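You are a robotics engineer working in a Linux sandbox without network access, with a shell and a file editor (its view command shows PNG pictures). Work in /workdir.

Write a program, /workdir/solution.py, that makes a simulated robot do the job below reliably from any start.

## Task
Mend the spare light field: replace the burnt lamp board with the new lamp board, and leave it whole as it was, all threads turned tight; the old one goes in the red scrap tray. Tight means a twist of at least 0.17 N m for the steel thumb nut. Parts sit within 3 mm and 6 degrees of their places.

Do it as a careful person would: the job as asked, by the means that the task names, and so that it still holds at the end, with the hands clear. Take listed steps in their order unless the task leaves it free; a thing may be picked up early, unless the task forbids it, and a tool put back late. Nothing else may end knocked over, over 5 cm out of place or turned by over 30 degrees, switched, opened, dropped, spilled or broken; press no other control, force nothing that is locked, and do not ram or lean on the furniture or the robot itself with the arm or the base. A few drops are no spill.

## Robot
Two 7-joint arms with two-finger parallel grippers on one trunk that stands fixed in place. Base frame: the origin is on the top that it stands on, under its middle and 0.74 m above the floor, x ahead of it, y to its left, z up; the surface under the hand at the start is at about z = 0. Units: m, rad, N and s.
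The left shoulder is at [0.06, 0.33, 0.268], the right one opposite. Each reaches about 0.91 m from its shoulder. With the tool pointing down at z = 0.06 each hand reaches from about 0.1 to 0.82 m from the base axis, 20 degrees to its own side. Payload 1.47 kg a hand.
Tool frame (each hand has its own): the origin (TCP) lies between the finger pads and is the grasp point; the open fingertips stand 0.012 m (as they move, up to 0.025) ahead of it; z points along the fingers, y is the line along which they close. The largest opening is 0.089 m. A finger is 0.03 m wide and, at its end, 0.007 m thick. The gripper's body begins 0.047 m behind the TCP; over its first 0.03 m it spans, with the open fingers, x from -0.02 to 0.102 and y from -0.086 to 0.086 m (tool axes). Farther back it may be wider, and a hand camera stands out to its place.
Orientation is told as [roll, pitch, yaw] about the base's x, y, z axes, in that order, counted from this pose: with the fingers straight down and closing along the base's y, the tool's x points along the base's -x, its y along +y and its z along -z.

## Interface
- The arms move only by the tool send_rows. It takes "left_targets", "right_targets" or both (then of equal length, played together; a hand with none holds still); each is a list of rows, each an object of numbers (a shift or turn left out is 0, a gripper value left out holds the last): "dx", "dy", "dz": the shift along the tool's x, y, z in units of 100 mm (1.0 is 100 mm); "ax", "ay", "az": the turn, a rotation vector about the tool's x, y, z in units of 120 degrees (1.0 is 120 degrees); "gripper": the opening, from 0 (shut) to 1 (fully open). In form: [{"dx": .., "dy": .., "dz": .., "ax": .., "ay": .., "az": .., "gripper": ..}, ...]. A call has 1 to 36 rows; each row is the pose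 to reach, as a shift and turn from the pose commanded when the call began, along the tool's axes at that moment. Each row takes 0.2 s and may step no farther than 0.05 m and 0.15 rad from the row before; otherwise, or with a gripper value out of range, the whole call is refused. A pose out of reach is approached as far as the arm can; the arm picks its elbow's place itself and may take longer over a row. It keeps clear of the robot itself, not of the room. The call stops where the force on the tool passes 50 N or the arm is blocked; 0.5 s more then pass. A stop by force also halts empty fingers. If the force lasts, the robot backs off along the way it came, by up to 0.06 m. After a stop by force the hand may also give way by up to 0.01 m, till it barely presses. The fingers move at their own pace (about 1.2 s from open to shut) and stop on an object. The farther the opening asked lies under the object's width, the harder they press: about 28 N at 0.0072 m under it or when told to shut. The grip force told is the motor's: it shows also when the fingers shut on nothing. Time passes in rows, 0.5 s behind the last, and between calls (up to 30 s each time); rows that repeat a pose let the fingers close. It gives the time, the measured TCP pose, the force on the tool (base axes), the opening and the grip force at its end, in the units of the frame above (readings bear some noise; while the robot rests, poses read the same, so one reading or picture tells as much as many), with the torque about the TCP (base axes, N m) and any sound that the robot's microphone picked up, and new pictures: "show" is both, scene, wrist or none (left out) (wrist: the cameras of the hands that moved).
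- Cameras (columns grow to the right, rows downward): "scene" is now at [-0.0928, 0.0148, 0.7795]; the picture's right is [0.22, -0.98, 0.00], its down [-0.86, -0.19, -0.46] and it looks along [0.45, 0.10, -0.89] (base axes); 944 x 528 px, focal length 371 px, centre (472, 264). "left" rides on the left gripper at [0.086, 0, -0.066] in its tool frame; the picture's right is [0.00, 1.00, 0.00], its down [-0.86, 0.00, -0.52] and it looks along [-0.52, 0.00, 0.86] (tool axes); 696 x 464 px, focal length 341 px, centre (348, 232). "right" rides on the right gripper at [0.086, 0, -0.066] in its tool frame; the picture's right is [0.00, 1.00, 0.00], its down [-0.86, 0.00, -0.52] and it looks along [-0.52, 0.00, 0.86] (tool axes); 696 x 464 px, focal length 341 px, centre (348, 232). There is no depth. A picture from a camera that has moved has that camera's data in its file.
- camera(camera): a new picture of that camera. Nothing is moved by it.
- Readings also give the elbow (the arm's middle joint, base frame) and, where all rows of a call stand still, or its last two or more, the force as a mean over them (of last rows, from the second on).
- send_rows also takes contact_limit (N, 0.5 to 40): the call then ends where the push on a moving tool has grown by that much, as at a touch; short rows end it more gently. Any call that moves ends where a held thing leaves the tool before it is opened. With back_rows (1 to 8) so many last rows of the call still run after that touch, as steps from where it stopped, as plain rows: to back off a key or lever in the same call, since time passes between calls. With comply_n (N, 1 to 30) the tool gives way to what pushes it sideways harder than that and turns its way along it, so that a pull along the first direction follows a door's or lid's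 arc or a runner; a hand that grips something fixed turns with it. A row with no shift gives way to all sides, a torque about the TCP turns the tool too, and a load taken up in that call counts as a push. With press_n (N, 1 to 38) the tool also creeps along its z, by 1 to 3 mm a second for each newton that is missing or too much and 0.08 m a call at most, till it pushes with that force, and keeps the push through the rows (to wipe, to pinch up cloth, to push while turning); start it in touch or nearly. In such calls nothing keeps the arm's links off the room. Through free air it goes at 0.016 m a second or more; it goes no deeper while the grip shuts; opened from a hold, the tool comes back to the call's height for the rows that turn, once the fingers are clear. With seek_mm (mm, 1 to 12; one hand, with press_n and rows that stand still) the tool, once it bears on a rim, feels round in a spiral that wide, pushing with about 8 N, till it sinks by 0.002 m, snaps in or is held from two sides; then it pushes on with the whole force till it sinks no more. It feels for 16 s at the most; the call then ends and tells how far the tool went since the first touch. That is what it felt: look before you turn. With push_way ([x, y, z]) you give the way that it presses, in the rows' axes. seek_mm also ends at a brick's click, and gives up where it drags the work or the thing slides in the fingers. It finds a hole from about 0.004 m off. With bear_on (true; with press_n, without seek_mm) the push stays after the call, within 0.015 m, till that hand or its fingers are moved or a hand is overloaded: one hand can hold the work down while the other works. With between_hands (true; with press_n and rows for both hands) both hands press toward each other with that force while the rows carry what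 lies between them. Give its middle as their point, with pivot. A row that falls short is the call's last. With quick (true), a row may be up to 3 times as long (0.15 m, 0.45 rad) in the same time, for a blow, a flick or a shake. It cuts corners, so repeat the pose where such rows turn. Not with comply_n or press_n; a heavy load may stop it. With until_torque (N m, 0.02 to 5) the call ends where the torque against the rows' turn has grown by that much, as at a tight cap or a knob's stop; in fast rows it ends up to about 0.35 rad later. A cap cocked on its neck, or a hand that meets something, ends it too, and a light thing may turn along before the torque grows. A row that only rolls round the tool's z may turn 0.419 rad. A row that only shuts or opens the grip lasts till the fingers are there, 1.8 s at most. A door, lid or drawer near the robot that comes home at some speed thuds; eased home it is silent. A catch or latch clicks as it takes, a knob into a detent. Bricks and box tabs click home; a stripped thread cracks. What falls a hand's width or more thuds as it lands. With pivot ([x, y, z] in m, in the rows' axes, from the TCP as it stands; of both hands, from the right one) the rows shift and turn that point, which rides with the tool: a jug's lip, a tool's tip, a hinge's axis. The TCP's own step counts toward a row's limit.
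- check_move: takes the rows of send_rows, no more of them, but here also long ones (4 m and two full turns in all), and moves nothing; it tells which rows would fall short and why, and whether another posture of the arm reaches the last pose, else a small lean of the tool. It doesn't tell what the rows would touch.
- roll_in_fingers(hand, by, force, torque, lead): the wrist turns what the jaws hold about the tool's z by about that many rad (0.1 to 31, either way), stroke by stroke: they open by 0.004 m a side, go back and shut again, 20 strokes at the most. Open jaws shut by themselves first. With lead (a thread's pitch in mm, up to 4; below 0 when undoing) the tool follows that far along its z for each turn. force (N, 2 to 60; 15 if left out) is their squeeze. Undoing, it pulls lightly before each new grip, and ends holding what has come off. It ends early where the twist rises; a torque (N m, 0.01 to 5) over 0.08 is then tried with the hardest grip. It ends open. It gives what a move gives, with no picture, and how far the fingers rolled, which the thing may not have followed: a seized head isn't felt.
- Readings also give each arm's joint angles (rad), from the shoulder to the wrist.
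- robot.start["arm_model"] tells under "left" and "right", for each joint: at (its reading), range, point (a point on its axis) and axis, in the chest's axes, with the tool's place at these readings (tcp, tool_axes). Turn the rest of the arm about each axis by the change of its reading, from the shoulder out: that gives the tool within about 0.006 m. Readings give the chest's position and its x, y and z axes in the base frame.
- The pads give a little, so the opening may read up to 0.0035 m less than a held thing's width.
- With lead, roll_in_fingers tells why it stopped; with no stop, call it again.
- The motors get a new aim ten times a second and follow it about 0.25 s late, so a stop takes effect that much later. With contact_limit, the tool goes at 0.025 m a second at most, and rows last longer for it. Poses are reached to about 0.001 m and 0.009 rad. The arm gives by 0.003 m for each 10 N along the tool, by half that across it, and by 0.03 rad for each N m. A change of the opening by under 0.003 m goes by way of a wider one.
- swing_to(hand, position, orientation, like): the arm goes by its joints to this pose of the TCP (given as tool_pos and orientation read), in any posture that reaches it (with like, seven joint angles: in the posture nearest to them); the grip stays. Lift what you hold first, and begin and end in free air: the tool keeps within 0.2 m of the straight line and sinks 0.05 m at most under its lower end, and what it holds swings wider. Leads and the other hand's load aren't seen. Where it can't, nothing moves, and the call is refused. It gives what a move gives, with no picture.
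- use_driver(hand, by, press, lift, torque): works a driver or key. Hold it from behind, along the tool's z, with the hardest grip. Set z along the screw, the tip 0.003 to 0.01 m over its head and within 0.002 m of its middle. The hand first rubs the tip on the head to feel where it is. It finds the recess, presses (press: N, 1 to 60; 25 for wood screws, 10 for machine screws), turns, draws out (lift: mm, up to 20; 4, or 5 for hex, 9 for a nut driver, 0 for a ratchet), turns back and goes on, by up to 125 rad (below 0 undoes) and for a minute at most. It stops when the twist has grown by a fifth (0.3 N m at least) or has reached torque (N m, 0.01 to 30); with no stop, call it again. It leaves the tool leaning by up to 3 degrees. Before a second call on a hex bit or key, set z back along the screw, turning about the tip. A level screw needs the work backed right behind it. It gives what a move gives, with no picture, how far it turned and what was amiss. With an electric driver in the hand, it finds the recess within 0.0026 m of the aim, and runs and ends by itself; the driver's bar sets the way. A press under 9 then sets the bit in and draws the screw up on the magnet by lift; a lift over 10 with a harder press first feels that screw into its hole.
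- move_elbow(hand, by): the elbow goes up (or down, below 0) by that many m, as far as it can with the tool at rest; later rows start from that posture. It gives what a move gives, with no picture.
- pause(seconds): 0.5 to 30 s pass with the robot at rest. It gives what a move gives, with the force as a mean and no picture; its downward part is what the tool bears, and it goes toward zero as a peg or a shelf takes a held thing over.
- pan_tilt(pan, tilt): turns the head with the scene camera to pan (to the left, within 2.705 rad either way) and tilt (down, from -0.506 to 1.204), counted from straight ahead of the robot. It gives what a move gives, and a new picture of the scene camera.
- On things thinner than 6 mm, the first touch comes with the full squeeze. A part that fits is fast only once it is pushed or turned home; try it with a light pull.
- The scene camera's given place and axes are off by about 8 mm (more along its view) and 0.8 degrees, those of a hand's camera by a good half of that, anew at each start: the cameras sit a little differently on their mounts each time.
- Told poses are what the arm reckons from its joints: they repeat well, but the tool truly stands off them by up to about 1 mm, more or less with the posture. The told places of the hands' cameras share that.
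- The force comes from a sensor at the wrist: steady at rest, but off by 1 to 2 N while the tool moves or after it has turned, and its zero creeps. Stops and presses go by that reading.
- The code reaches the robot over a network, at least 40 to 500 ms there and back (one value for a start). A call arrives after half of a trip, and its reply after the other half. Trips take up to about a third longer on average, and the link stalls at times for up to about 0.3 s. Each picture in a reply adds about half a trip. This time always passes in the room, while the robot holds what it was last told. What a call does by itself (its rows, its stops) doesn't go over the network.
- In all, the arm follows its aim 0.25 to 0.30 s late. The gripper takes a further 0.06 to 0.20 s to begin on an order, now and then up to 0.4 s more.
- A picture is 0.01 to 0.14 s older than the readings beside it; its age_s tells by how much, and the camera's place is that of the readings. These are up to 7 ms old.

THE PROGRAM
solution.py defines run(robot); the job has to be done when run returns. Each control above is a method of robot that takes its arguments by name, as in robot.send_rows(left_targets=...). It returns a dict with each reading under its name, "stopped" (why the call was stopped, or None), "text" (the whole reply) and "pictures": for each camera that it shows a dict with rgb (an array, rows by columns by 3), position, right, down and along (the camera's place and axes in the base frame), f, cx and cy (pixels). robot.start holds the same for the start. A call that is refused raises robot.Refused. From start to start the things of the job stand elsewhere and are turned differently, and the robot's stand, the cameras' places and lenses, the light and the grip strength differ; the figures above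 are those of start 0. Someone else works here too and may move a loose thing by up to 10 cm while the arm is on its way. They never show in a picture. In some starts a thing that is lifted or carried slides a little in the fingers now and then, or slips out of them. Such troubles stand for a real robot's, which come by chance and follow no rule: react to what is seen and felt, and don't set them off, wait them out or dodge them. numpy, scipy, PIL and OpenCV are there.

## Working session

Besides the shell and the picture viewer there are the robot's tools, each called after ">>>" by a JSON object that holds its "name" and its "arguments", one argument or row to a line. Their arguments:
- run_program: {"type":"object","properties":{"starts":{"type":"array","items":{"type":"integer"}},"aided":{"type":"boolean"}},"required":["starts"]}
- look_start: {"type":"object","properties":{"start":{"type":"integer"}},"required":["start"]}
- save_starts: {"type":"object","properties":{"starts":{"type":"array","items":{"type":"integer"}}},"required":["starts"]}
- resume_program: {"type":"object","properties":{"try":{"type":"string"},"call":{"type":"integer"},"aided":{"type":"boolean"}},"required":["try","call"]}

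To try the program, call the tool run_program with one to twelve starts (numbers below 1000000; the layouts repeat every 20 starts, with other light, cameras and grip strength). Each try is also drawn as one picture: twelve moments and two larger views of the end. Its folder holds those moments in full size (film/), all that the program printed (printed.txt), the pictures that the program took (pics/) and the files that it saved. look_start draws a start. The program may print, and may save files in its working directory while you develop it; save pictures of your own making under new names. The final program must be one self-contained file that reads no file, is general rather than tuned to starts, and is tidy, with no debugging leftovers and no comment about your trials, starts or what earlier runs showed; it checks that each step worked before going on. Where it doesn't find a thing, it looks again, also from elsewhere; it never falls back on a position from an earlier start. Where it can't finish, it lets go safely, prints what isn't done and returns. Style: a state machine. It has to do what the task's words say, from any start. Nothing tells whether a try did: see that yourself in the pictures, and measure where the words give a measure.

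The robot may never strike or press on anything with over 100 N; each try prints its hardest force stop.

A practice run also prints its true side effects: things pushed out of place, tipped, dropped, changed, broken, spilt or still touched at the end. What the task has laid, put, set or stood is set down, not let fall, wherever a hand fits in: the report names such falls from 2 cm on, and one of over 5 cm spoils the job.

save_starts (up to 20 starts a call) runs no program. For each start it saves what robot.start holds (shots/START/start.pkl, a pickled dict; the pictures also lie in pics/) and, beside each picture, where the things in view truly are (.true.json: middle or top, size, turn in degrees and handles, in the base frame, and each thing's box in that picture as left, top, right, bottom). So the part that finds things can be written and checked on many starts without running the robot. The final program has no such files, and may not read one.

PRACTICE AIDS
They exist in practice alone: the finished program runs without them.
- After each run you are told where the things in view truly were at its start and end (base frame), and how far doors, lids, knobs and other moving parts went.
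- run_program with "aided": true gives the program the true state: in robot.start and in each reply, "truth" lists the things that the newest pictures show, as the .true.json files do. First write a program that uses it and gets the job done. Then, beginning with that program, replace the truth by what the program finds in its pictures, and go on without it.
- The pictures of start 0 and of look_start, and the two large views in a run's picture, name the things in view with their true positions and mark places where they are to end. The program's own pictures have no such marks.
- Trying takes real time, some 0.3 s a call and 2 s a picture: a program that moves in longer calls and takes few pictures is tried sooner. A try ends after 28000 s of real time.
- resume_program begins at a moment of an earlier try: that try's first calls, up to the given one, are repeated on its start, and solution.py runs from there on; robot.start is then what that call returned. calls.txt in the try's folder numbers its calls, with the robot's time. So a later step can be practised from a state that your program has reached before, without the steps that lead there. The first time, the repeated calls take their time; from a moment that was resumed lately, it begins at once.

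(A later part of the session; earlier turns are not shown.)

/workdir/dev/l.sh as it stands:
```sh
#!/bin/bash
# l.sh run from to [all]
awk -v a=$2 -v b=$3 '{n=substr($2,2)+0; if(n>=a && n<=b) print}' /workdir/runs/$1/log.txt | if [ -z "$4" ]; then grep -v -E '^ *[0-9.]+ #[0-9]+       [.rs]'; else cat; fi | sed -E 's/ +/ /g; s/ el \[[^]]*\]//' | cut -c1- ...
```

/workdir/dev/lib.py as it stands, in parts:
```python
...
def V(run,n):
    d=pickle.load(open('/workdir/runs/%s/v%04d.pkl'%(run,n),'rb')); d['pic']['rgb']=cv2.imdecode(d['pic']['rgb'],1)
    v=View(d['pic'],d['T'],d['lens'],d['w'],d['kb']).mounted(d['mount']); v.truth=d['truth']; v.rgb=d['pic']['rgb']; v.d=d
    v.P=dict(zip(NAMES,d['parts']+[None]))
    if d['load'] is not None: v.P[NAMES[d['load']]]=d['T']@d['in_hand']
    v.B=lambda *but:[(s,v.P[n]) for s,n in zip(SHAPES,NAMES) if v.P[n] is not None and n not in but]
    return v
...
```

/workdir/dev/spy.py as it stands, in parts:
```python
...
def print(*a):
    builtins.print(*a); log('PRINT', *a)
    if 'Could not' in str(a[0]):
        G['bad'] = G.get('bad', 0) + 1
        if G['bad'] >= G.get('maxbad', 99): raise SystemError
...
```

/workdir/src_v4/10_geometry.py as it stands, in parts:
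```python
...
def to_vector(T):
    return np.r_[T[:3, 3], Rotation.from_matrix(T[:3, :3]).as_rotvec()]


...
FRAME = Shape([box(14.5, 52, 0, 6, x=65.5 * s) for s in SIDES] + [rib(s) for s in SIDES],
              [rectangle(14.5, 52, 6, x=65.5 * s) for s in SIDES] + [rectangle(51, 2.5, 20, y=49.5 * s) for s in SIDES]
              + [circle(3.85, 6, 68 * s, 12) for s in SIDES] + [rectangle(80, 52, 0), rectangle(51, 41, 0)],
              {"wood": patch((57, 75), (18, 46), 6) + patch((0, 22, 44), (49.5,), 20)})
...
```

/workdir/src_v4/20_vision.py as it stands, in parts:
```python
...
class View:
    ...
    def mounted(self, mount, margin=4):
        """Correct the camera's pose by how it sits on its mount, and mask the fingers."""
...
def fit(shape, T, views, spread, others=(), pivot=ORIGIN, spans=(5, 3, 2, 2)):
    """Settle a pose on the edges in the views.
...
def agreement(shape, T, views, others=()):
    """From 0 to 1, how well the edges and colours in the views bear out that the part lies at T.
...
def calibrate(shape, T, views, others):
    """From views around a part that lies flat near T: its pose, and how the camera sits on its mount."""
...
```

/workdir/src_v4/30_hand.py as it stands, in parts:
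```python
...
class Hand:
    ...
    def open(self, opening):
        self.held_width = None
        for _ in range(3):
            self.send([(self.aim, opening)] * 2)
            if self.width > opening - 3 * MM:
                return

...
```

```bash
cd /workdir; python dev/sum.py 016; grep -h END runs/016_*/log.txt; dev/l.sh 016_start25 75 135 all | tail -70
```

```text
016_start20 1151.0 el 0.43 F4 tz [0.35, 0.28] q [(0.6, 'nut#133')] |new -0 |pan 0 |fra 0 |thu <#346 thumb nut is no longer where it was> |thu NC#359 1 |thu -0 DONE
016_start21 1165.4 el 0.41 F3 tz [0.29, 0.28] q [(0.72, 'new#289')] <#110 slip> |new slid#278[0 0 5] 0 |pan 2 |fra slid#350[ 0  1 -3] 8 |thu <#377 slip> |thu <#402 thumb nut is no longer where it was> |thu NC#415 -0 |thu 1 DONE
016_start22 1168.8 el 0.46 F4 tz [0.31, 0.3] q [(0.7, 'new#295')] |new <#247 new lamp board is no longer where it was> |new NC#256 -0 |pan 0 |fra 2 |thu -0 |thu 0 DONE
016_start23 923.6 el 0.44 F2 tz [0.36, 0.29] q [(0.45, 'red#492')] |new 2 |pan 0 |fra -0 |thu -0 |thu -0 DONE
016_start24 1003.3 el 0.43 F3 tz [0.35, 0.34] q [(0.6, 'red#509')] |new 4 5 -0 |pan 2 |fra 3 |thu 1 |thu 2 DONE
016_start25 569.3 el 0.48 F5 tz [] q [(0.49, 'nut#75')] <#137 there is no free spot for thumb nut> <#137 there is no free spot for thumb nut> <#181 thumb nut does not come free> <#248 there is no free spot for thumb nut> <#248 there is no free spot for thumb nut> <#301 there is no free spot for thumb nut> <#301 569.3 #301 PRINT dev stop>
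016_start26 1033.2 el 0.43 F5 tz [0.3, 0.27] q [(0.58, 'nut#338')] |new 0 |pan 0 |fra -0 |thu 0 |thu 1 DONE
016_start27 989.3 el 0.20 F2 tz [0.28, 0.39] q [(0.51, 'red#543')] <#24 views of light field do not agree> |new 0 |pan 0 |fra 0 |thu 1 |thu -0 DONE
1151.0 #550 END cpu 83.102150253 rss 280
1165.4 #605 END cpu 114.61774384099999 rss 301
1168.8 #540 END cpu 73.525681175 rss 256
 923.6 #511 END cpu 60.103169426 rss 251
1003.3 #528 END cpu 61.678479411 rss 254
 569.3 #301 END cpu 69.345346202 rss 282
1033.2 #499 END cpu 59.400011875000004 rss 254
 989.3 #562 END cpu 74.469367315 rss 254
 203.9 #78 . send 4 p [437.2 261.5 122.8] o [0.005, -0.127, 1.573] F [-0.2, -0.2, -0.3] Tz -0.01 w 0.0887 q [-0.1 -0.1 0.4 2.5 -0.1 0.8 -1.3] 
 204.9 #79 . send 1 {'show': 'wrist'} p [437.3 261.4 122.8] o [0.007, -0.126, 1.571] F [0.1, -0.1, -0.3] Tz 0.01 w 0.0887 q [-0.1 -0.1 0.4 2.5 -0.1 0.8 -1.3] 
 204.9 #79 r2 new [437.2 248.6 17.7] y69.0 t0.5 ERR [-0.8 -0.4 -0.3] y69.0 t0 q0.77
 204.9 #79 seen new [437.1 248.5 17.7] y69.0 t0.0 ERR [-0.9 -0.5 -0.3] y69.0 t0 q0.76
 207.8 #80 . send 7 p [368.5 25.3 95.8] o [0.009, 0.332, 1.576] F [0.0, 0.1, -0.3] Tz 0.01 w 0.0887 q [ 0.2 0. 0.5 2.5 0.6 0.5 -1.3] 
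 209.0 #81 . send 1 {'show': 'wrist'} p [368.4 25.6 95.6] o [0.009, 0.332, 1.576] F [0.3, 0.0, -0.2] Tz -0.01 w 0.0887 q [ 0.2 0. 0.5 2.5 0.6 0.5 -1.4] 
 210.7 #82 . send 4 p [368.6 -11.3 103.7] o [0.003, -0.127, 1.572] F [-0.3, -0.3, -0.2] Tz -0.01 w 0.0887 q [ 0.3 0.2 0.6 2.1 -0.3 0.9 -0.5] 
 211.7 #83 . send 1 {'show': 'wrist'} p [368.6 -11. 103.4] o [0.003, -0.127, 1.572] F [0.0, 0.1, 0.0] Tz 0.01 w 0.0887 q [ 0.3 0.2 0.6 2.1 -0.3 0.9 -0.5] 
 211.7 #83 r2 nut [367.8 -32.4 16.6] y82.9 t1.8 ERR [-1.2 -0.4 0.6] y-130.0 t0 q0.68
 211.7 #83 seen nut [367.8 -32.4 16.6] y90.0 t0.0 ERR [-1.2 -0.4 0.6] y-130.0 t0 q0.60
 214.2 #84 . send 5 p [287.4 151.6 162.2] o [0.005, 0.335, 1.576] F [0.1, -0.1, -0.1] Tz -0.01 w 0.0887 q [ 0.3 -0.7 0.2 2.9 0.6 0.9 -1.5] 
 215.2 #85 . send 1 {'show': 'wrist'} p [287.8 151.4 162.3] o [0.007, 0.331, 1.576] F [0.0, 0.0, -0.2] Tz 0.01 w 0.0887 q [ 0.3 -0.7 0.2 2.9 0.6 0.9 -1.5] 
 216.9 #86 . send 4 p [288.6 98.5 176.8] o [0.002, -0.124, 1.574] F [-0.1, 0.1, -0.1] Tz -0.01 w 0.0887 q [ 0.2 -0.4 0.6 2.5 0.2 1.1 -0.9] 
 217.9 #87 . send 1 {'show': 'wrist'} p [288.5 98.6 176.9] o [0.0, -0.122, 1.574] F [-0.2, 0.1, -0.1] Tz -0.01 w 0.0887 q [ 0.2 -0.4 0.6 2.5 0.2 1.1 -0.9] 
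 217.9 #87 r2 field frame [287.4 95.2 54. ] y90.0 t0.2 ERR [-0.6 0.2 -0. ] y-90.0 t0 q0.91
 217.9 #87 seen field frame [287.4 95.2 54. ] y90.0 t0.0 ERR [-0.6 0.2 -0. ] y-90.0 t0 q0.89
 217.9 #87 field housing [287.4 95.2 35.5] y90.0 t0.0 ERR [-0.6 0.2 -0.5] y-90.0 t0
 220.6 #88 . send 4 p [287.9 220.8 127.7] o [0.006, 0.337, 1.576] F [-0.2, 0.1, -0.2] Tz 0.01 w 0.0887 q [ 0.2 -0.7 0. 3. 0.4 0.9 -1.6] 
 221.6 #89 . send 1 {'show': 'wrist'} p [287.9 220.7 127.5] o [0.007, 0.334, 1.576] F [0.1, 0.0, -0.2] Tz 0.0 w 0.0887 q [ 0.2 -0.7 0. 3. 0.4 0.9 -1.6] 
 223.3 #90 . send 4 p [287.6 183.6 145.9] o [0.0, -0.122, 1.572] F [0.0, 0.0, 0.0] Tz 0.01 w 0.0887 q [ 0.2 -0.6 0.5 2.8 0.2 1. -1.1] 
 224.3 #91 . send 1 {'show': 'wrist'} p [287.5 183.8 145.8] o [0.002, -0.121, 1.57] F [-0.3, 0.1, -0.1] Tz 0.01 w 0.0887 q [ 0.2 -0.6 0.5 2.8 0.2 1. -1.1] 
 224.3 #91 r2 nut [287.1 163.2 56.5] y90.0 t0.3 ERR [-0.9 0.2 -0.5] y-90.0 t0 q0.83
 224.3 #91 seen nut [287.1 163.2 56.5] y90.0 t0.0 ERR [-0.9 0.2 -0.5] y-90.0 t0 q0.83
 228.2 #92 . send 13 p [286.7 162.8 107.3] o [0.004, 0.002, 0.002] F [-0.2, -0.5, 0.9] Tz -0.01 w 0.0356 q [ 0.5 -0.5 0.1 2.9 0.1 0.7 -2.6] 
 229.2 #93 . send 1 {'show': 'wrist'} p [286.7 162.8 107.2] o [0.007, 0.002, 0.0] F [-0.4, -0.3, 0.6] Tz 0.0 w 0.0356 q [ 0.5 -0.5 0.1 2.9 0.1 0.8 -2.6] 
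 230.4 #94 . send 1 p [286.8 163. 101.4] o [0.007, 0.004, 0.0] F [-0.3, -0.4, 0.6] Tz -0.01 w 0.0356 q [ 0.5 -0.4 0.1 2.9 0.1 0.7 -2.6] 
 231.4 #95 . send 1 p [287. 162.9 97.4] o [0.007, 0.004, 0.0] F [-0.6, -0.6, 0.6] Tz 0.0 w 0.0356 q [ 0.5 -0.4 0.2 2.9 0.1 0.7 -2.6] 
 232.4 #96 . send 1 p [286.9 163.6 94. ] o [-0.002, 0.0, 0.0] F [-0.7, -0.4, 0.9] Tz -0.01 w 0.0356 q [ 0.5 -0.4 0.1 2.9 0.1 0.7 -2.6] 
 234.4 #97 . send 6 {'contact_limit': 4.0} p [287.1 163.1 78.3] o [-0.002, 0.002, 0.0] F [0.0, -0.1, -0.4] Tz 0.01 w 0.0356 q [ 0.5 -0.4 0.1 2.9 0.1 0.6 -2.6] 
 234.4 #97 reached nut [287.2 163.3 57. ] y90.0 t0.0 ERR [-0.8 0.3 -0. ] y-90.0 t0 cost 0.00 [ 0. 0. 28.]
 241.3 #98 . send 28 p [287.4 163. 79.1] o [0.0, 0.0, -0.006] F [0.1, 0.0, -0.1] Tz 0.0 w 0.036 q [ 0.5 -0.4 0.1 2.9 0.1 0.6 -2.6] 
 248.5 #99 . send 28 p [287.3 162.8 79.7] o [-0.002, 0.002, -0.004] F [0.1, 0.0, 0.0] Tz -0.02 w 0.0364 q [ 0.5 -0.4 0.1 2.9 0.1 0.6 -2.6] 
 255.7 #100 . send 28 p [287.3 163.1 80.6] o [-0.002, 0.0, -0.002] F [0.2, -0.3, -0.1] Tz -0.01 w 0.036 q [ 0.5 -0.4 0.1 2.9 0.1 0.6 -2.6] 
 263.1 #101 . send 28 p [287.3 163.1 81.7] o [-0.003, 0.0, -0.003] F [-0.1, 0.1, -0.1] Tz -0.01 w 0.0364 q [ 0.5 -0.4 0.1 2.9 0.1 0.6 -2.6] 
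 270.3 #102 . send 28 p [287.1 162.8 82.2] o [-0.002, 0.0, -0.003] F [0.0, 0.3, -0.1] Tz -0.01 w 0.036 q [ 0.5 -0.4 0.1 2.9 0.1 0.6 -2.6] 
 277.7 #103 . send 28 p [287.4 162.9 82.9] o [-0.002, 0.002, -0.005] F [0.0, -0.1, -0.2] Tz 0.0 w 0.0364 q [ 0.5 -0.4 0.1 2.9 0.1 0.6 -2.6] 
 285.1 #104 . send 28 p [287.2 162.9 84. ] o [0.002, 0.003, -0.002] F [0.1, -0.2, -0.5] Tz 0.0 w 0.036 q [ 0.5 -0.4 0.1 2.9 0.1 0.6 -2.6] 
 292.5 #105 . send 28 p [287.5 163. 84.7] o [-0.004, -0.002, -0.002] F [0.0, 0.2, -0.2] Tz -0.01 w 0.0364 q [ 0.5 -0.4 0.1 2.9 0.1 0.6 -2.6] 
 299.9 #106 . send 28 p [287.1 163.1 84.8] o [-0.002, -0.002, 0.0] F [0.1, 0.2, -0.3] Tz -0.02 w 0.036 q [ 0.5 -0.4 0.1 2.9 0.1 0.6 -2.6] 
 304.1 #107 . send 14 p [287.7 163. 84.8] o [-0.004, 0.0, -1.044] F [-1.2, -0.5, 0.1] Tz 0.02 w 0.0245 q [-0.4 -0.7 1.1 2.8 0.8 0.9 2.1] 
 305.3 #108 . send 2 p [287.7 163. 84.8] o [-0.004, 0.0, -1.047] F [0.0, 0.1, -0.6] Tz 0.01 w 0.0245 q [-0.4 -0.7 1.1 2.8 0.8 0.9 2.1] 
 308.3 #109 . send 11 {'contact_limit': 4.0} p [287.7 162.7 104.7] o [-0.002, 0.0, -1.047] F [0.2, 0.0, -0.4] Tz -0.01 w 0.0245 q [-0.3 -0.8 1. 2.8 0.8 1. 2.1] 
 309.2 #110 . send 1 {'show': 'wrist'} p [287.7 162.8 104.6] o [-0.002, 0.0, -1.047] F [0.1, 0.1, -0.3] Tz -0.02 w 0.0245 q [-0.3 -0.8 1. 2.8 0.8 1. 2.1] 
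 309.2 #110 r1 nut [287.8 163. 82.8] y91.4 t1.2 ERR [-0.2 -0. -0.2] y-27.0 t0 q0.59
 309.2 #110 in hand [ 0.12 0.3 28.88] [-151.38 -0.8 -1.02] nut [287.8 162.9 82.7] y91.4 t1.2 ERR [-0.2 -0.1 -0.3] y-27.0 t0
 309.2 #111 check left hand would fall short: row 7, 8, 9 (row 7: joint 7 at its end (1 is at the shoulder); short by 0.005 m and 1.187 rad; another posture of the arm reaches the last pose)
 309.2 #112 check left hand would fall short: row 7, 8, 9 (row 7: the arm would meet the robot's body; short by 0.011 m and 2.112 rad; another posture of the arm reaches the last pose)
 309.2 #113 check left hand would fall short: row 7, 8, 9 (row 7: joint 7 at its end (1 is at the shoulder); short by 0.006 m and 1.187 rad; another posture of the arm reaches the last pose)
 309.2 #114 check left hand would fall short: row 7, 8, 9 (row 7: the arm would meet the robot's body; short by 0.011 m and 2.059 rad; another posture of the arm reaches the last pose)
 309.2 #115 check left hand would fall short: row 7, 8, 9 (row 7: the arm would meet the robot's body; short by 0.012 m and 2.164 rad; another posture of the arm reaches the last pose)
 309.2 #116 check left hand would fall short: row 7, 8, 9 (row 7: joint 7 at its end (1 is at the shoulder); short by 0.006 m and 1.204 rad; another posture of the arm reaches the last pose)
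 309.2 #117 check left hand would fall short: row 7, 8, 9 (row 7: the arm would meet the robot's body; short by 0.013 m and 2.269 rad; another posture of the arm reaches the last pose)
 309.2 #118 check left hand would fall short: row 7, 8, 9 (row 7: the arm would meet the robot's body; short by 0.013 m and 2.251 rad; another posture of the arm reaches the last pose)
 309.2 #119 check left hand would fall short: row 7, 8, 9 (row 7: the arm would meet the robot's body; short by 0.013 m and 2.112 rad; another posture of the arm reaches the last pose)
 309.2 #120 check left hand would fall short: row 7, 8, 9 (row 7: the arm would meet the robot's body; short by 0.014 m and 2.217 rad; another posture of the arm reaches the last pose)
 309.2 #121 check left hand would fall short: row 7, 8, 9 (row 7: the arm would meet the robot's body; short by 0.015 m and 2.304 rad; another posture of the arm reaches the last pose)
 309.2 #122 check left hand would fall short: row 7, 8, 9 (row 7: the arm would meet the robot's body; short by 0.014 m and 2.182 rad; another posture of the arm reaches the last pose)
 309.2 #123 check left hand would fall short: row 7, 8, 9 (row 7: the arm would meet the robot's body; short by 0.015 m and 2.286 rad; another posture of the arm reaches the last pose)
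 309.2 #124 check left hand would fall short: row 7, 8, 9 (row 7: the arm would meet the robot's body; short by 0.015 m and 2.269 rad; another posture of the arm reaches the last pose)
 309.2 #125 check left hand would fall short: row 7, 8, 9 (row 7: the arm would meet the robot's body; short by 0.016 m and 2.356 rad; another posture of the arm reaches the last pose)
 309.2 #126 check left hand would fall short: row 7, 8, 9 (row 7: the arm would meet the robot's body; short by 0.015 m and 2.217 rad; another posture of the arm reaches the last pose)
 309.2 #127 check left hand would fall short: row 7, 8, 9 (row 7: the arm would meet the robot's body; short by 0.017 m and 2.339 rad; another posture of the arm reaches the last pose)
 309.2 #128 check left hand would fall short: row 7, 8, 9 (row 7: the arm would meet the robot's body; short by 0.017 m and 2.304 rad; another posture of the arm reaches the last pose)
 309.2 #129 check left hand would fall short: row 7, 8, 9 (row 7: joint 7 at its end (1 is at the shoulder); short by 0.017 m and 2.269 rad; another posture of the arm reaches the last pose)
 309.2 #130 check left hand would fall short: row 7, 8, 9 (row 7: the arm would meet the robot's body; short by 0.009 m and 2.234 rad; another posture of the arm reaches the last pose)
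 309.2 #131 check left hand would fall short: row 7, 8, 9 (row 7: the arm would meet the robot's body; short by 0.009 m and 2.286 rad; another posture of the arm reaches the last pose)
 309.2 #132 check left hand would fall short: row 7, 8, 9 (row 7: the arm would meet the robot's body; short by 0.008 m and 2.182 rad; another posture of the arm reaches the last pose)
 309.2 #133 check left hand would fall short: row 7, 8, 9 (row 7: the arm would meet the robot's body; short by 0.004 m and 1.693 rad; another posture of the arm reaches the last pose)
 309.2 #134 check left hand would fall short: row 7, 8, 9 (row 7: the arm would meet the robot's body; short by 0.004 m and 1.641 rad; another posture of the arm reaches the last pose)
 309.2 #135 check left hand would fall short: row 7, 8, 9 (row 7: the arm would meet the robot's body; short by 0.004 m and 1.571 rad; another posture of the arm reaches the last pose)
```

```bash
cd /workdir && grep -h calib runs/016_*/log.txt | cut -c1-250; dev/l.sh 016_start27 0 50 all | grep -v ' \. '
```

```text
  46.7 #24    calib field frame [237.8  45.1  54. ] y90.0 t0.1 ERR [-0.2  0.1 -0. ] y-90.0 t0 [ 2.79  0.32 -3.03  5.35 10.73 -4.11] [0.72 0.66 0.82 0.76 0.76 0.77 0.74]
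  44.2 #24    calib field frame [238.   45.1  54. ] y90.0 t0.1 ERR [ 0.   0.1 -0. ] y-90.0 t0 [ 4.3   1.89  2.33  3.7  -4.19  5.07] [0.71 0.71 0.77 0.84 0.76 0.77 0.75]
  47.9 #24    calib field frame [287.8  -4.7  54. ] y-89.9 t0.1 ERR [-0.2  0.3  0. ] y-90.0 t0 [ 2.54 -0.23 -6.38 -2.47 -1.36 -3.59] [0.72 0.7  0.78 0.75 0.73 0.77 0.76]
  40.7 #24    calib field frame [238.   44.8  54. ] y90.1 t0.1 ERR [ 0.  -0.2  0. ] y-90.0 t0 [ 5.07  1.57 -0.66 -2.21  4.45 -4.78] [0.67 0.67 0.6  0.7  0.66 0.71 0.61]
  43.1 #24    calib field frame [237.7  44.6  54. ] y89.9 t0.2 ERR [-0.3 -0.4  0. ] y-90.0 t0 [ 0.22 -6.43 -1.92  1.71 -1.44  2.25] [0.65 0.71 0.82 0.76 0.74 0.75 0.76]
  45.9 #24    calib field frame [287.4  95.3  54. ] y90.0 t0.1 ERR [-0.6  0.3  0. ] y-90.0 t0 [  0.6    0.86   3.5  -11.69   2.45  -4.07] [0.66 0.64 0.7  0.71 0.75 0.71 0.72]
  45.2 #24    calib field frame [238.   45.2  54. ] y90.0 t0.1 ERR [-0.   0.2 -0. ] y-90.0 t0 [ 0.06  2.62  2.47 -5.06 -1.6  -4.92] [0.61 0.69 0.71 0.77 0.77 0.62 0.73]
  39.9 #24    calib field frame [237.8  45.2  54. ] y90.1 t0.1 ERR [-0.2  0.2 -0. ] y-90.0 t0 [ 2.44 -0.65  0.49 -3.96  0.52  1.92] [0.54 0.71 0.73 0.29 0.77 0.74 0.73]
  88.8 #53    calib field frame [237.8  45.3  54. ] y90.0 t0.1 ERR [-0.2  0.3 -0. ] y-90.0 t0 [ 1.94 -0.62  0.49 -4.12  2.91  3.8 ] [0.7  0.71 0.75 0.77 0.74 0.74 0.74]
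 0.0 #0 STATE survey 
 0.0 #0 s kit [296.9 38.6 4.2] y89.6 t0.1 q0.84
 18.2 #10 s field frame [237.1 41.7 54.7] y90.2 t0.1 ERR [-0.9 -3.3 0.7] y-90.0 t0 q0.76
 39.9 #24 calib field frame [237.8 45.2 54. ] y90.1 t0.1 ERR [-0.2 0.2 -0. ] y-90.0 t0 [ 2.44 -0.65 0.49 -3.96 0.52 1.92] [0.54 0.71 0.73 0.29 0.77 0.74 0.73]
 39.9 #24 PRINT Could not find the light field and the kit yet: the views of the light field do not agree
 39.9 #24 STATE recover 
 53.2 #29 STATE survey 
 53.2 #29 s kit [296.9 38.6 4.2] y89.6 t0.1 ERR [-3.1 -6.4 -0.8] y-90.0 t0 q0.84
 67.5 #39 s field frame [237.2 41.7 54.7] y90.1 t0.1 ERR [-0.8 -3.3 0.7] y-90.0 t0 q0.77
```

```bash
cd /workdir && awk '{n=substr($2,2)+0; if(n<=56) print}' runs/016_start27/log.txt | grep ' \. ' | sed -E 's/ +/ /g' | cut -c1-200 | head -60; grep -n ' el ' runs/016_start27/log.txt | awk -F' el ' '{split($2,a,/[][, ]+/); if (a[4]<0.35) print substr($1,1,22), $2}' | head -20
```

```text
 4.5 #1 . swin 0 {'hand': 'right'} p [400.8 231.5 277.8] o [0.002, -0.002, 0.002] F [0.0, 0.4, 0.1] Tz 0.0 w 0.089 q [ 1.4 -0.7 -0.9 2.3 -0.5 1.4 -2.4] el [0.0721, 0.5031, 0.51] 
 5.3 #2 . send 1 p [400.8 231.5 277.8] o [0.002, -0.002, 0.002] F [0.0, 0.4, 0.0] Tz 0.0 w 0.089 q [ 1.4 -0.7 -0.9 2.3 -0.5 1.4 -2.4] el [0.0721, 0.5031, 0.51] 
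 8.5 #3 . send 13 p [296.4 38.4 270.1] o [-0.004, -0.002, 1.569] F [0.6, -0.5, -0.4] Tz 0.0 w 0.089 q [ 1.3 -0.4 -0.3 2.3 -0.1 1.2 -0.6] el [0.0592, 0.39, 0.5592] 
 9.7 #4 . swin 0 {'hand': 'left'} p [296.9 38. 270.1] o [-0.002, 0.0, 1.569] F [0.5, -0.3, -0.1] Tz 0.01 w 0.089 q [ 1. -0.3 -0.1 2.3 -0. 1.2 -0.7] el [0.035, 0.3719, 0.5621] 
 12.9 #5 . send 13 p [355.3 220.4 295.7] o [0.0, 0.338, 0.002] F [0.2, 0.0, -0.1] Tz 0.0 w 0.089 q [ 1.1 -0.4 -0.7 2.1 -0.1 1.6 -2.7] el [0.056, 0.4051, 0.556] 
 13.7 #6 . send 1 {'show': 'wrist'} p [355.4 220.4 295.6] o [0.002, 0.337, 0.005] F [0.0, 0.1, -0.2] Tz 0.0 w 0.089 q [ 1.1 -0.4 -0.7 2.1 -0.1 1.6 -2.7] el [0.056, 0.4051, 0.556] 
 15.2 #7 . send 4 p [354.6 79.6 295.8] o [0.005, 0.339, 0.007] F [0.1, 0.2, 0.0] Tz 0.02 w 0.089 q [ 1.2 -0.1 -0.6 1.9 0.1 1.6 -2.5] el [0.092, 0.3259, 0.5639] 
 16.0 #8 . send 1 {'show': 'wrist'} p [354.6 79.8 296. ] o [0.002, 0.337, 0.005] F [0.2, 0.1, -0.2] Tz 0.01 w 0.089 q [ 1.2 -0.1 -0.6 1.9 0.1 1.6 -2.5] el [0.091, 0.3271, 0.564] 
 17.3 #9 . send 3 p [354. -39.8 296.3] o [0.002, 0.344, 0.002] F [0.1, -0.1, -0.1] Tz 0.0 w 0.089 q [ 1.3 0.2 -0.6 1.6 0.3 1.6 -2.5] el [0.118, 0.2391, 0.546] 
 18.2 #10 . send 1 {'show': 'wrist'} p [353.6 -39.4 295.6] o [-0.002, 0.345, 0.0] F [0.0, 0.0, 0.0] Tz 0.01 w 0.089 q [ 1.3 0.2 -0.6 1.6 0.3 1.6 -2.5] el [0.1181, 0.2398, 0.546] 
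 20.9 #11 . send 6 p [237. -17.3 118.9] o [-0.002, 0.204, 0.0] F [-0.3, 0.2, -0.3] Tz 0.02 w 0.089 q [ 1.4 -0. -0.4 2.4 0.2 0.9 -2.3] el [0.0859, 0.292, 0.562] 
 21.8 #12 . send 1 {'show': 'wrist'} p [237.2 -17.1 118.9] o [-0.002, 0.204, 0.0] F [0.1, 0.2, -0.2] Tz 0.01 w 0.089 q [ 1.4 -0. -0.4 2.4 0.2 0.9 -2.3] el [0.086, 0.293, 0.5619] 
 23.1 #13 . send 3 p [236.2 102.7 118.8] o [-0.007, 0.204, 0.0] F [0.1, 0.0, -0.2] Tz 0.01 w 0.089 q [ 1.3 -0.4 -0.5 2.7 -0. 0.9 -2.3] el [0.0641, 0.404, 0.5562] 
 23.9 #14 . send 1 {'show': 'wrist'} p [236.1 101.8 118.8] o [-0.002, 0.204, 0.0] F [0.0, 0.0, -0.1] Tz 0.0 w 0.089 q [ 1.3 -0.4 -0.5 2.7 -0. 0.9 -2.3] el [0.064, 0.4018, 0.5569] 
 27.2 #15 . send 13 p [236.9 42.8 118.6] o [0.002, 0.539, 1.576] F [0.1, -0.6, -0.8] Tz 0.0 w 0.089 q [ 1.3 -0.5 -0.4 3. 0.6 0.2 -1.2] el [0.0537, 0.432, 0.548] 
 28.0 #16 . send 1 {'show': 'wrist'} p [237.1 42.7 119.1] o [0.0, 0.539, 1.574] F [0.3, -0.5, -0.6] Tz -0.01 w 0.089 q [ 1.3 -0.5 -0.4 3. 0.6 0.2 -1.2] el [0.053, 0.4321, 0.5471] 
 29.7 #17 . send 4 p [316.8 42.1 118.5] o [0.001, 0.1, 1.574] F [0.1, -0.8, -0.6] Tz 0.01 w 0.089 q [ 0.9 -0.2 -0.1 2.6 0.1 0.6 -0.8] el [0.0701, 0.3279, 0.566] 
 30.5 #18 . send 1 {'show': 'wrist'} p [316.8 42.1 118.6] o [0.0, 0.101, 1.574] F [0.4, -0.5, -0.6] Tz 0.0 w 0.089 q [ 0.9 -0.2 -0.1 2.6 0.1 0.6 -0.8] el [0.0691, 0.328, 0.566] 
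 31.6 #19 . send 2 p [236.5 42.1 119.4] o [-0.003, 0.0, 1.574] F [0.1, -0.7, -0.7] Tz 0.01 w 0.089 q [ 1. -0.3 0. 2.7 0. 0.7 -0.6] el [0.043, 0.3531, 0.5639] 
 32.4 #20 . send 1 {'show': 'wrist'} p [236.8 41.8 119.4] o [0.0, -0.002, 1.573] F [0.4, -0.6, -0.4] Tz 0.0 w 0.089 q [ 1. -0.3 0. 2.7 0. 0.8 -0.6] el [0.043, 0.3519, 0.5642] 
 35.6 #21 . send 13 p [236.7 42.3 118.6] o [0.0, 0.2, -3.141] F [0.4, -0.2, -1.1] Tz 0.02 w 0.089 q [ 0.7 -0.4 0.4 2.8 -0.1 0.6 1.2] el [0.0051, 0.3518, 0.56] 
 36.4 #22 . send 1 {'show': 'wrist'} p [236.7 41.7 118.7] o [-0.002, 0.199, 3.14] F [0.3, -0.6, -0.6] Tz 0.03 w 0.089 q [ 0.7 -0.4 0.4 2.7 -0.1 0.6 1.2] el [0.0051, 0.3518, 0.56] 
 39.1 #23 . send 10 p [236.9 42.2 119.2] o [0.0, 0.202, -1.88] F [0.4, -0.4, -0.3] Tz 0.01 w 0.089 q [ 0.5 -0.2 0.6 2.5 -0. 0.9 2.4] el [0.0311, 0.311, 0.5638] 
 39.9 #24 . send 1 {'show': 'wrist'} p [236.9 42.3 119.2] o [0.0, 0.202, -1.882] F [0.3, -0.5, -0.2] Tz 0.01 w 0.089 q [ 0.5 -0.2 0.6 2.5 -0. 0.9 2.4] el [0.0311, 0.311, 0.5638] 
 45.7 #25 . send 2 p [236.9 42.3 119.2] o [0.0, 0.202, -1.882] F [0.3, -0.3, -0.3] Tz 0.01 w 0.089 q [ 0.5 -0.2 0.6 2.5 -0. 0.9 2.4] el [0.0311, 0.311, 0.5638] 
 46.5 #26 . send 1 p [235.3 38. 143.7] o [0.002, 0.201, -1.882] F [0.1, -0.7, -0.4] Tz 0.01 w 0.089 q [ 0.5 -0.3 0.6 2.5 -0. 1. 2.3] el [0.018, 0.3181, 0.563] 
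 47.3 #27 . send 1 p [235.4 37.5 149.8] o [0.001, 0.202, -1.883] F [0.4, -0.3, -0.3] Tz 0.02 w 0.089 q [ 0.5 -0.3 0.6 2.5 0. 1. 2.3] el [0.0151, 0.3198, 0.562] 
 52.3 #28 . send 22 p [296.7 39.1 269.9] o [0.003, 0.002, 1.569] F [0.1, -0.2, -0.2] Tz 0.0 w 0.089 q [ 0.9 -0.3 0. 2.3 0. 1.2 -0.7] el [0.0279, 0.3671, 0.5618] 
 53.2 #29 . swin 0 {'hand': 'left'} p [297.2 38.4 269.9] o [0.004, 0.002, 1.572] F [0.3, -0.3, -0.3] Tz 0.01 w 0.089 q [ 0.9 -0.3 -0. 2.3 -0. 1.2 -0.7] el [0.033, 0.3699, 0.5619] 
 54.9 #30 . swin 0 {'hand': 'right'} p [297.2 38.5 270. ] o [0.004, 0.002, 1.572] F [0.4, -0.3, -0.3] Tz 0.01 w 0.089 q [ 0.9 -0.3 -0. 2.3 -0. 1.2 -0.7] el [0.033, 0.3699, 0.5619] 
 55.7 #31 . send 1 p [297.2 38.5 270. ] o [0.004, 0.002, 1.572] F [0.3, -0.5, -0.3] Tz 0.0 w 0.089 q [ 0.9 -0.3 -0. 2.3 -0. 1.2 -0.7] el [0.033, 0.3699, 0.5619] 
 56.5 #32 . send 1 p [296.9 38.9 270. ] o [-0.005, 0.0, 1.573] F [-0.2, -0.3, -0.3] Tz 0.0 w 0.089 q [ 0.9 -0.3 -0. 2.3 -0. 1.2 -0.7] el [0.0311, 0.371, 0.5619] 
 57.3 #33 . swin 0 {'hand': 'left'} p [296.6 39.1 269.9] o [-0.005, 0.0, 1.573] F [0.4, -0.4, -0.2] Tz 0.01 w 0.089 q [ 0.9 -0.3 -0. 2.3 -0. 1.2 -0.7] el [0.031, 0.3709, 0.5611] 
 60.8 #34 . send 13 p [356.4 219.4 296.6] o [-0.002, 0.345, -0.002] F [0.3, -0.1, -0.1] Tz -0.02 w 0.089 q [ 1.1 -0.4 -0.7 2.1 -0.1 1.6 -2.7] el [0.0571, 0.4008, 0.5569] 
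 61.5 #35 . send 1 {'show': 'wrist'} p [356.6 219.3 296.5] o [-0.002, 0.345, -0.002] F [-0.2, -0.1, -0.2] Tz 0.0 w 0.089 q [ 1.1 -0.4 -0.7 2.1 -0.1 1.6 -2.7] el [0.0571, 0.4008, 0.5569] 
 63.8 #36 . send 4 p [355.4 79.6 296.6] o [-0.002, 0.345, -0.002] F [-0.3, -0.1, 0.0] Tz 0.0 w 0.089 q [ 1.2 -0.1 -0.6 1.9 0.2 1.6 -2.5] el [0.0929, 0.324, 0.5639] 
 65.4 #37 . send 1 {'show': 'wrist'} p [355.2 79.5 296.6] o [-0.002, 0.345, -0.002] F [-0.3, -0.2, 0.0] Tz 0.0 w 0.089 q [ 1.2 -0.1 -0.6 1.9 0.2 1.6 -2.5] el [0.0929, 0.324, 0.5639] 
 66.7 #38 . send 3 p [353.9 -41.5 296. ] o [0.002, 0.345, 0.0] F [0.3, 0.3, -0.1] Tz 0.02 w 0.089 q [ 1.3 0.2 -0.6 1.6 0.3 1.6 -2.5] el [0.118, 0.2369, 0.5451] 
 67.5 #39 . send 1 {'show': 'wrist'} p [353.4 -41.2 295.9] o [-0.002, 0.346, -0.002] F [0.0, 0.1, -0.3] Tz 0.01 w 0.089 q [ 1.3 0.2 -0.6 1.6 0.3 1.6 -2.5] el [0.117, 0.2391, 0.5452] 
 70.0 #40 . send 6 p [236.7 -18.5 119.6] o [0.0, 0.206, 0.0] F [0.3, 0.0, 0.5] Tz 0.01 w 0.089 q [ 1.4 -0. -0.4 2.4 0.2 0.9 -2.3] el [0.0859, 0.292, 0.5621] 
 70.8 #41 . send 1 {'show': 'wrist'} p [236.4 -18.3 119.5] o [0.0, 0.206, 0.0] F [0.2, 0.0, 0.0] Tz 0.0 w 0.089 q [ 1.4 -0. -0.4 2.4 0.2 0.9 -2.3] el [0.0859, 0.292, 0.5621] 
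 72.1 #42 . send 3 p [236.9 101.3 118.7] o [-0.005, 0.206, 0.0] F [-0.1, 0.0, 0.0] Tz 0.0 w 0.089 q [ 1.3 -0.4 -0.5 2.7 -0. 0.9 -2.3] el [0.0638, 0.401, 0.557] 
 72.9 #43 . send 1 {'show': 'wrist'} p [236.9 100.8 119. ] o [0.0, 0.206, -0.002] F [-0.1, 0.1, -0.4] Tz 0.01 w 0.089 q [ 1.3 -0.4 -0.5 2.7 -0. 0.9 -2.3] el [0.0649, 0.3989, 0.5572] 
 76.2 #44 . send 13 p [237. 42.1 119. ] o [0.009, 0.536, 1.576] F [0.4, -0.4, -0.3] Tz -0.01 w 0.089 q [ 1.3 -0.5 -0.4 3. 0.6 0.2 -1.2] el [0.053, 0.43, 0.5481] 
 77.0 #45 . send 1 {'show': 'wrist'} p [236.9 41.8 119.1] o [0.007, 0.536, 1.573] F [0.4, -0.6, -0.5] Tz -0.03 w 0.089 q [ 1.3 -0.5 -0.4 3. 0.6 0.2 -1.2] el [0.053, 0.43, 0.5481] 
 78.4 #46 . send 4 p [316.9 41.4 119. ] o [0.006, 0.1, 1.567] F [0.2, -0.4, 0.4] Tz 0.0 w 0.089 q [ 0.9 -0.1 -0.1 2.6 0.1 0.7 -0.8] el [0.0699, 0.3271, 0.5658] 
 79.2 #47 . send 1 {'show': 'wrist'} p [316.5 41.2 119.2] o [0.004, 0.101, 1.567] F [0.3, -0.6, -0.4] Tz -0.01 w 0.089 q [ 0.9 -0.2 -0.1 2.6 0.1 0.7 -0.8] el [0.07, 0.3279, 0.566] 
 80.5 #48 . send 2 p [237. 41.6 119.7] o [0.002, 0.002, 1.569] F [0.3, -0.6, -0.3] Tz -0.01 w 0.089 q [ 1. -0.3 0. 2.7 0. 0.8 -0.6] el [0.044, 0.3519, 0.5639] 
 81.3 #49 . send 1 {'show': 'wrist'} p [236.7 41.7 119.7] o [0.004, 0.002, 1.569] F [0.4, -0.4, -0.3] Tz 0.0 w 0.089 q [ 1. -0.3 0. 2.7 0. 0.8 -0.6] el [0.044, 0.3519, 0.5639] 
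 84.5 #50 . send 13 p [236.5 41. 119.1] o [0.0, 0.194, 3.136] F [0.4, -0.8, -0.7] Tz 0.03 w 0.089 q [ 0.7 -0.3 0.4 2.7 -0.1 0.6 1.2] el [0.006, 0.352, 0.5599] 
 85.3 #51 . send 1 {'show': 'wrist'} p [236.5 41.1 119. ] o [0.0, 0.194, 3.136] F [0.4, -0.7, -0.6] Tz 0.02 w 0.089 q [ 0.7 -0.3 0.4 2.7 -0.1 0.6 1.2] el [0.006, 0.352, 0.5599] 
 88.0 #52 . send 10 p [236.5 41.3 119.2] o [-0.002, 0.201, -1.883] F [0.1, -0.2, -0.3] Tz 0.01 w 0.089 q [ 0.5 -0.2 0.6 2.5 -0. 0.9 2.4] el [0.0321, 0.3112, 0.5641] 
 88.8 #53 . send 1 {'show': 'wrist'} p [236.6 41.5 119.1] o [-0.004, 0.201, -1.886] F [0.4, -0.6, -0.3] Tz 0.02 w 0.089 q [ 0.5 -0.2 0.6 2.5 -0. 0.9 2.4] el [0.0321, 0.3112, 0.5641] 
 102.9 #54 . send 23 p [224.3 -97.5 118.7] o [0.005, 0.339, 1.569] F [0.6, -0.6, -0.4] Tz -0.02 w 0.089 q [ 0.8 -0. 0.4 2.5 0.4 0.3 -0.7] el [0.076, 0.285, 0.5621] 
 103.7 #55 . send 1 {'show': 'wrist'} p [224.3 -97.2 118.6] o [0.005, 0.339, 1.572] F [0.4, -0.6, -0.5] Tz -0.01 w 0.089 q [ 0.8 -0. 0.4 2.5 0.4 0.3 -0.7] el [0.076, 0.285, 0.5621] 
 105.2 #56 . send 4 p [ 224.3 -146.4 133.6] o [0.001, -0.119, 1.567] F [0.2, -0.5, -0.3] Tz 0.0 w 0.089 q [ 0.9 0.3 0.4 1.9 -0.2 1. -0.2] el [0.1289, 0.209, 0.5311] 
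181: 273.4 #131        [-0.162, 0.5152, 0.1981]  
182: 274.3 #132        [-0.1631, 0.5161, 0.2029]  
183: 275.1 #133        [-0.1631, 0.5161, 0.2029]  
192: 281.2 #134        [-0.1449, 0.5369, 0.209]  
```

```bash
cd /workdir && dev/l.sh 016_start27 120 145 all | cut -c1-200; cat > /tmp/t.py <<'EOF'
exec(open('dev/lib.py').read())
run='016_start27'
late=V(run,55); m=late.d['mount']; F=late.P['frame']
for ns in ([12,14,16,18,20,22,24],[41,43,45,47,49,51,53]):
    vs=[V(run,n) for n in ns]
    print([round(agreement(FRAME,F,[v.mounted(m)]),2) for v in vs])
    for v in vs:
        T=fit(FRAME,F,[v],(0.003,0.003,0.003,0.01,0.01,0.01)); print((to_vector(inv(F)@T)*1000).round(1), round(agreement(FRAME,T,[v]),2))
    for k in range(4):
        T,mm=calibrate(FRAME,vs[0].P['frame'],vs,[]); print(to_vector(mm)*1000,[round(agreement(FRAME,T,[v.mounted(mm)]),2) for v in vs])
EOF
python /tmp/t.py
```

```text
 257.4 #120 . send 1 {'show': 'wrist'} p [345.6 140.9 104.2] o [-0.003, -0.122, 1.572] F [0.0, 0.4, 0.2] Tz -0.01 w 0.089 q [ 0.5 -0.2 0.1 2.6 -0.1 0.8 -0.8] 
 257.4 #120 r2 nut [346.2 119. 16. ] y91.9 t0.9 ERR [-0.8 0. -0. ] y171.0 t0 q0.84
 257.4 #120 seen nut [346.2 119. 16. ] y90.0 t0.0 ERR [-0.8 0. -0. ] y171.0 t0 q0.79
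 259.3 #121 . send 4 p [237.4 103.8 160.3] o [0.0, 0.339, 1.574] F [0.1, 0.3, -0.1] Tz -0.01 w 0.089 q [ 0.8 -0.8 -0. 3. 0.3 0.7 -1. ] 
 260.1 #122 . send 1 {'show': 'wrist'} p [237.6 103.7 160.4] o [0.004, 0.339, 1.574] F [0.2, 0.0, 0.2] Tz -0.01 w 0.089 q [ 0.8 -0.8 -0. 3. 0.3 0.8 -1. ] 
 261.7 #123 . send 4 p [237.3 50.2 174.8] o [0.0, -0.121, 1.571] F [0.2, 0.6, 0.2] Tz 0.0 w 0.089 q [ 0.7 -0.3 0.3 2.5 0. 1.1 -0.6] 
 262.5 #124 . send 1 {'show': 'wrist'} p [237.5 50.1 175.2] o [0.0, -0.121, 1.573] F [0.1, 0.5, 0.4] Tz 0.0 w 0.089 q [ 0.7 -0.3 0.3 2.5 0. 1.1 -0.6] 
 262.5 #124 r2 field frame [237.9 45.2 53.9] y90.1 t0.2 ERR [-0.1 0.2 -0.1] y-90.0 t0 q0.91
 262.5 #124 seen field frame [237.9 45.2 53.9] y90.1 t0.0 ERR [-0.1 0.2 -0.1] y-90.0 t0 q0.89
 262.5 #124 field housing [237.9 45.3 35.5] y90.1 t0.0 ERR [-0.1 0.3 -0.5] y-90.0 t0
 264.7 #125 . send 4 p [237.1 171.6 125.3] o [-0.002, 0.34, 1.567] F [0.2, 0.3, 0.2] Tz -0.01 w 0.089 q [ 0.6 -1. -0.2 3.1 0.2 0.8 -1.2] 
 265.5 #126 . send 1 {'show': 'wrist'} p [237.5 171.2 126.1] o [0.0, 0.335, 1.573] F [0.2, 0.0, 0.1] Tz 0.0 w 0.089 q [ 0.6 -1. -0.2 3.1 0.2 0.8 -1.2] 
 267.1 #127 . send 4 p [237.1 135.1 144.2] o [0.0, -0.124, 1.569] F [0.5, 0.1, 0.0] Tz 0.0 w 0.089 q [ 0.7 -0.6 0.2 2.8 0.1 1. -0.8] 
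 267.9 #128 . send 1 {'show': 'wrist'} p [237.2 135.3 144.1] o [0.0, -0.122, 1.569] F [0.1, 0.3, 0.4] Tz 0.0 w 0.089 q [ 0.7 -0.6 0.2 2.8 0.1 1. -0.8] 
 269.1 #129 . send 3 p [237.2 109.5 147.2] o [0.0, -0.401, 1.573] F [0.3, 0.7, 0.3] Tz 0.01 w 0.089 q [ 0.6 -0.3 0.4 2.5 -0.1 1.2 -0.5] 
 269.9 #130 . send 1 {'show': 'wrist'} p [237. 109.8 146.8] o [0.0, -0.401, 1.573] F [0.5, 0.6, 0.3] Tz 0.02 w 0.089 q [ 0.6 -0.3 0.4 2.5 -0.1 1.2 -0.5] 
 273.4 #131 . send 10 p [237.2 197.7 96.2] o [0.0, 0.85, 1.572] F [-0.2, 0.0, -0.4] Tz 0.02 w 0.089 q [ 0.5 -1.7 -1.9 3.1 -1.2 1.3 -1.1] 
 274.3 #132 . send 1 {'contact_limit': 8.0} p [237. 198. 88.5] o [0.005, 0.846, 1.576] F [0.0, 0.2, 0.1] Tz -0.02 w 0.089 q [ 0.5 -1.7 -2. 3.1 -1.2 1.3 -1.1] 
 275.1 #133 . send 1 {'show': 'wrist'} p [237. 198. 88.7] o [0.003, 0.846, 1.576] F [0.1, -0.1, 0.1] Tz -0.01 w 0.089 q [ 0.5 -1.7 -2. 3.1 -1.2 1.3 -1.1] 
 275.1 #133 s nut [237.8 113.1 56.6] y152.1 t0.4 ERR [-0.2 0.1 -0.4] y-90.0 t0 q0.85
 275.1 #133 s nut [237.8 113.1 56.6] y-166.9 t0.4 ERR [-0.2 0.1 -0.4] y-90.0 t0 q0.84
 275.1 #133 s nut [237.8 113.1 60.7] y166.6 t179.6 ERR [-0.2 0.1 3.7] y-90.0 t0 q0.57
 275.1 #133 r4 nut [237.8 113.1 60.7] y152.0 t179.7 ERR [-0.2 0.1 3.7] y-90.0 t0 q0.55
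 275.1 #133 r4 nut [237.8 113.1 60.7] y-165.9 t179.6 ERR [-0.2 0.1 3.7] y-90.0 t0 q0.56
 275.1 #133 r4 nut [237.8 113.1 56.6] y166.5 t0.3 ERR [-0.2 0.1 -0.4] y-90.0 t0 q0.85
 275.1 #133 r4 nut [237.8 113.2 56.6] y89.5 t0.5 ERR [-0.2 0.2 -0.4] y-90.0 t0 q0.84
 275.1 #133 seen nut [237.8 113.1 56.6] y90.0 t0.0 ERR [-0.2 0.1 -0.4] y-90.0 t0 q0.84
 281.2 #134 . send 2 p [237.3 197.7 150.5] o [0.0, 0.843, 1.574] F [0.2, 0.2, 0.0] Tz -0.02 w 0.089 q [ 0.6 -1.8 -1.5 3.1 -0.8 1.3 -1. ] 
 284.0 #135 . send 7 p [301.2 46.5 269.4] o [0.002, -0.002, 1.573] F [0.0, 0.2, 0.1] Tz -0.01 w 0.089 q [ 2. -0.7 -0.9 2.2 -0.5 1.4 -0.2] 
 286.3 #136 . swin 0 {'hand': 'left'} p [301.1 46.4 269.9] o [0.0, -0.002, 1.574] F [0.2, 0.2, 0.2] Tz 0.0 w 0.089 q [ 0.9 -0.4 -0. 2.3 -0. 1.2 -0.7] 
 290.3 #137 . send 17 p [237.8 112.9 105.9] o [-0.004, 0.002, -0.529] F [-0.5, 1.0, 1.0] Tz -0.01 w 0.0355 q [ 1.2 -0.5 -0.3 2.9 -0.2 0.8 -2.6] 
 291.1 #138 . send 1 {'show': 'wrist'} p [237.9 113.1 105. ] o [-0.004, 0.002, -0.525] F [-0.3, 0.9, 0.5] Tz -0.01 w 0.0355 q [ 1.2 -0.5 -0.3 2.9 -0.2 0.8 -2.6] 
 292.0 #139 . send 1 p [238.4 112.4 99.2] o [-0.004, 0.002, -0.525] F [-0.2, 0.7, 0.9] Tz -0.01 w 0.0355 q [ 1.2 -0.5 -0.3 2.9 -0.2 0.7 -2.6] 
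 293.8 #140 . send 1 p [237.4 112.1 96.5] o [0.002, -0.006, -0.525] F [-0.3, 0.9, 0.7] Tz -0.02 w 0.0355 q [ 1.2 -0.5 -0.3 2.9 -0.2 0.7 -2.6] 
 294.6 #141 . send 1 p [237.6 112.7 93.9] o [-0.003, 0.002, -0.525] F [-0.4, 0.8, 0.4] Tz -0.01 w 0.0355 q [ 1.2 -0.4 -0.4 2.9 -0.2 0.7 -2.6] 
 296.4 #142 . send 6 {'contact_limit': 4.0} p [237.8 113.1 78.2] o [-0.003, 0.002, -0.525] F [-0.2, -0.1, 0.1] Tz 0.01 w 0.0355 q [ 1.2 -0.4 -0.4 2.9 -0.2 0.6 -2.6] 
 296.4 #142 reached nut [237.8 113.2 56.6] y90.0 t0.0 ERR [-0.2 0.2 -0.4] y-90.0 t0 cost 0.00 [ 0. 0. 28.]
 303.4 #143 . send 28 p [237.6 113.7 78.9] o [0.002, -0.002, -0.529] F [-0.2, 0.1, -0.2] Tz 0.0 w 0.0365 q [ 1.2 -0.4 -0.4 2.9 -0.2 0.6 -2.6] 
 310.2 #144 . send 28 p [237.7 113.8 79.4] o [-0.002, -0.002, -0.53] F [0.1, -0.2, -0.1] Tz 0.01 w 0.0358 q [ 1.2 -0.4 -0.4 2.9 -0.2 0.6 -2.6] 
 317.4 #145 . send 28 p [238. 113.7 80.2] o [0.0, -0.002, -0.53] F [-0.2, 0.1, 0.3] Tz 0.0 w 0.0352 q [ 1.2 -0.4 -0.4 2.9 -0.2 0.6 -2.6] 
[np.float64(0.65), np.float64(0.67), np.float64(0.68), np.float64(0.3), np.float64(0.67), np.float64(0.69), np.float64(0.61)]
[ 0.1 -0.   0.2  1.7 -0.4  0.8] 0.71
[-0.2 -0.  -0.4 -1.6  0.8 -0.1] 0.72
[ 0.1 -0.3 -0.2 -2.3 -1.5 -1.4] 0.77
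[-0.6  0.3 -0.3  2.8 -2.3  0.5] 0.76
[-0.2 -0.1 -0.1 -0.4 -2.7  0.3] 0.79
[-0.2  0.1 -0.1 -2.7 -1.4 -0.3] 0.76
[-0.2  0.2  0.2 -1.8  1.4  1.2] 0.75
[ 2.43 -0.65  0.49 -3.94  0.57  1.82] [np.float64(0.54), np.float64(0.71), np.float64(0.74), np.float64(0.28), np.float64(0.77), np.float64(0.74), np.float64(0.73)]
[ 2.44 -0.65  0.49 -3.96  0.52  1.92] [np.float64(0.54), np.float64(0.71), np.float64(0.73), np.float64(0.29), np.float64(0.77), np.float64(0.74), np.float64(0.73)]
[ 2.44 -0.66  0.49 -3.98  0.51  1.93] [np.float64(0.54), np.float64(0.71), np.float64(0.73), np.float64(0.29), np.float64(0.77), np.float64(0.74), np.float64(0.73)]
[ 2.44 -0.66  0.49 -3.97  0.49  1.94] [np.float64(0.54), np.float64(0.71), np.float64(0.73), np.float64(0.29), np.float64(0.77), np.float64(0.74), np.float64(0.73)]
[np.float64(0.69), np.float64(0.71), np.float64(0.76), np.float64(0.75), np.float64(0.67), np.float64(0.75), np.float64(0.75)]
[-0.1 -0.1 -0.  -0.4 -3.9 -0.2] 0.72
[-0.1 -0.1 -0.  -0.2 -2.3 -0.4] 0.71
[ 0.2  0.  -0.1  2.2  0.5 -0.3] 0.77
[-0.   0.2 -0.3  3.3 -4.8 -0.5] 0.79
[-0.2  0.1 -0.1 -0.2 -1.9  0.7] 0.8
[ 0.  -0.1 -0.1 -1.5 -1.2 -0.9] 0.72
[-0.   0.   0.  -0.8  0.6  1.5] 0.75
[ 1.94 -0.62  0.49 -4.1   2.92  3.81] [np.float64(0.7), np.float64(0.71), np.float64(0.75), np.float64(0.77), np.float64(0.74), np.float64(0.74), np.float64(0.74)]
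[ 1.94 -0.62  0.49 -4.12  2.9   3.8 ] [np.float64(0.7), np.float64(0.71), np.float64(0.75), np.float64(0.77), np.float64(0.74), np.float64(0.74), np.float64(0.74)]
[ 1.94 -0.62  0.49 -4.11  2.9   3.8 ] [np.float64(0.7), np.float64(0.71), np.float64(0.75), np.float64(0.77), np.float64(0.74), np.float64(0.74), np.float64(0.74)]
[ 1.94 -0.62  0.49 -4.11  2.92  3.81] [np.float64(0.7), np.float64(0.71), np.float64(0.75), np.float64(0.77), np.float64(0.74), np.float64(0.74), np.float64(0.74)]
```

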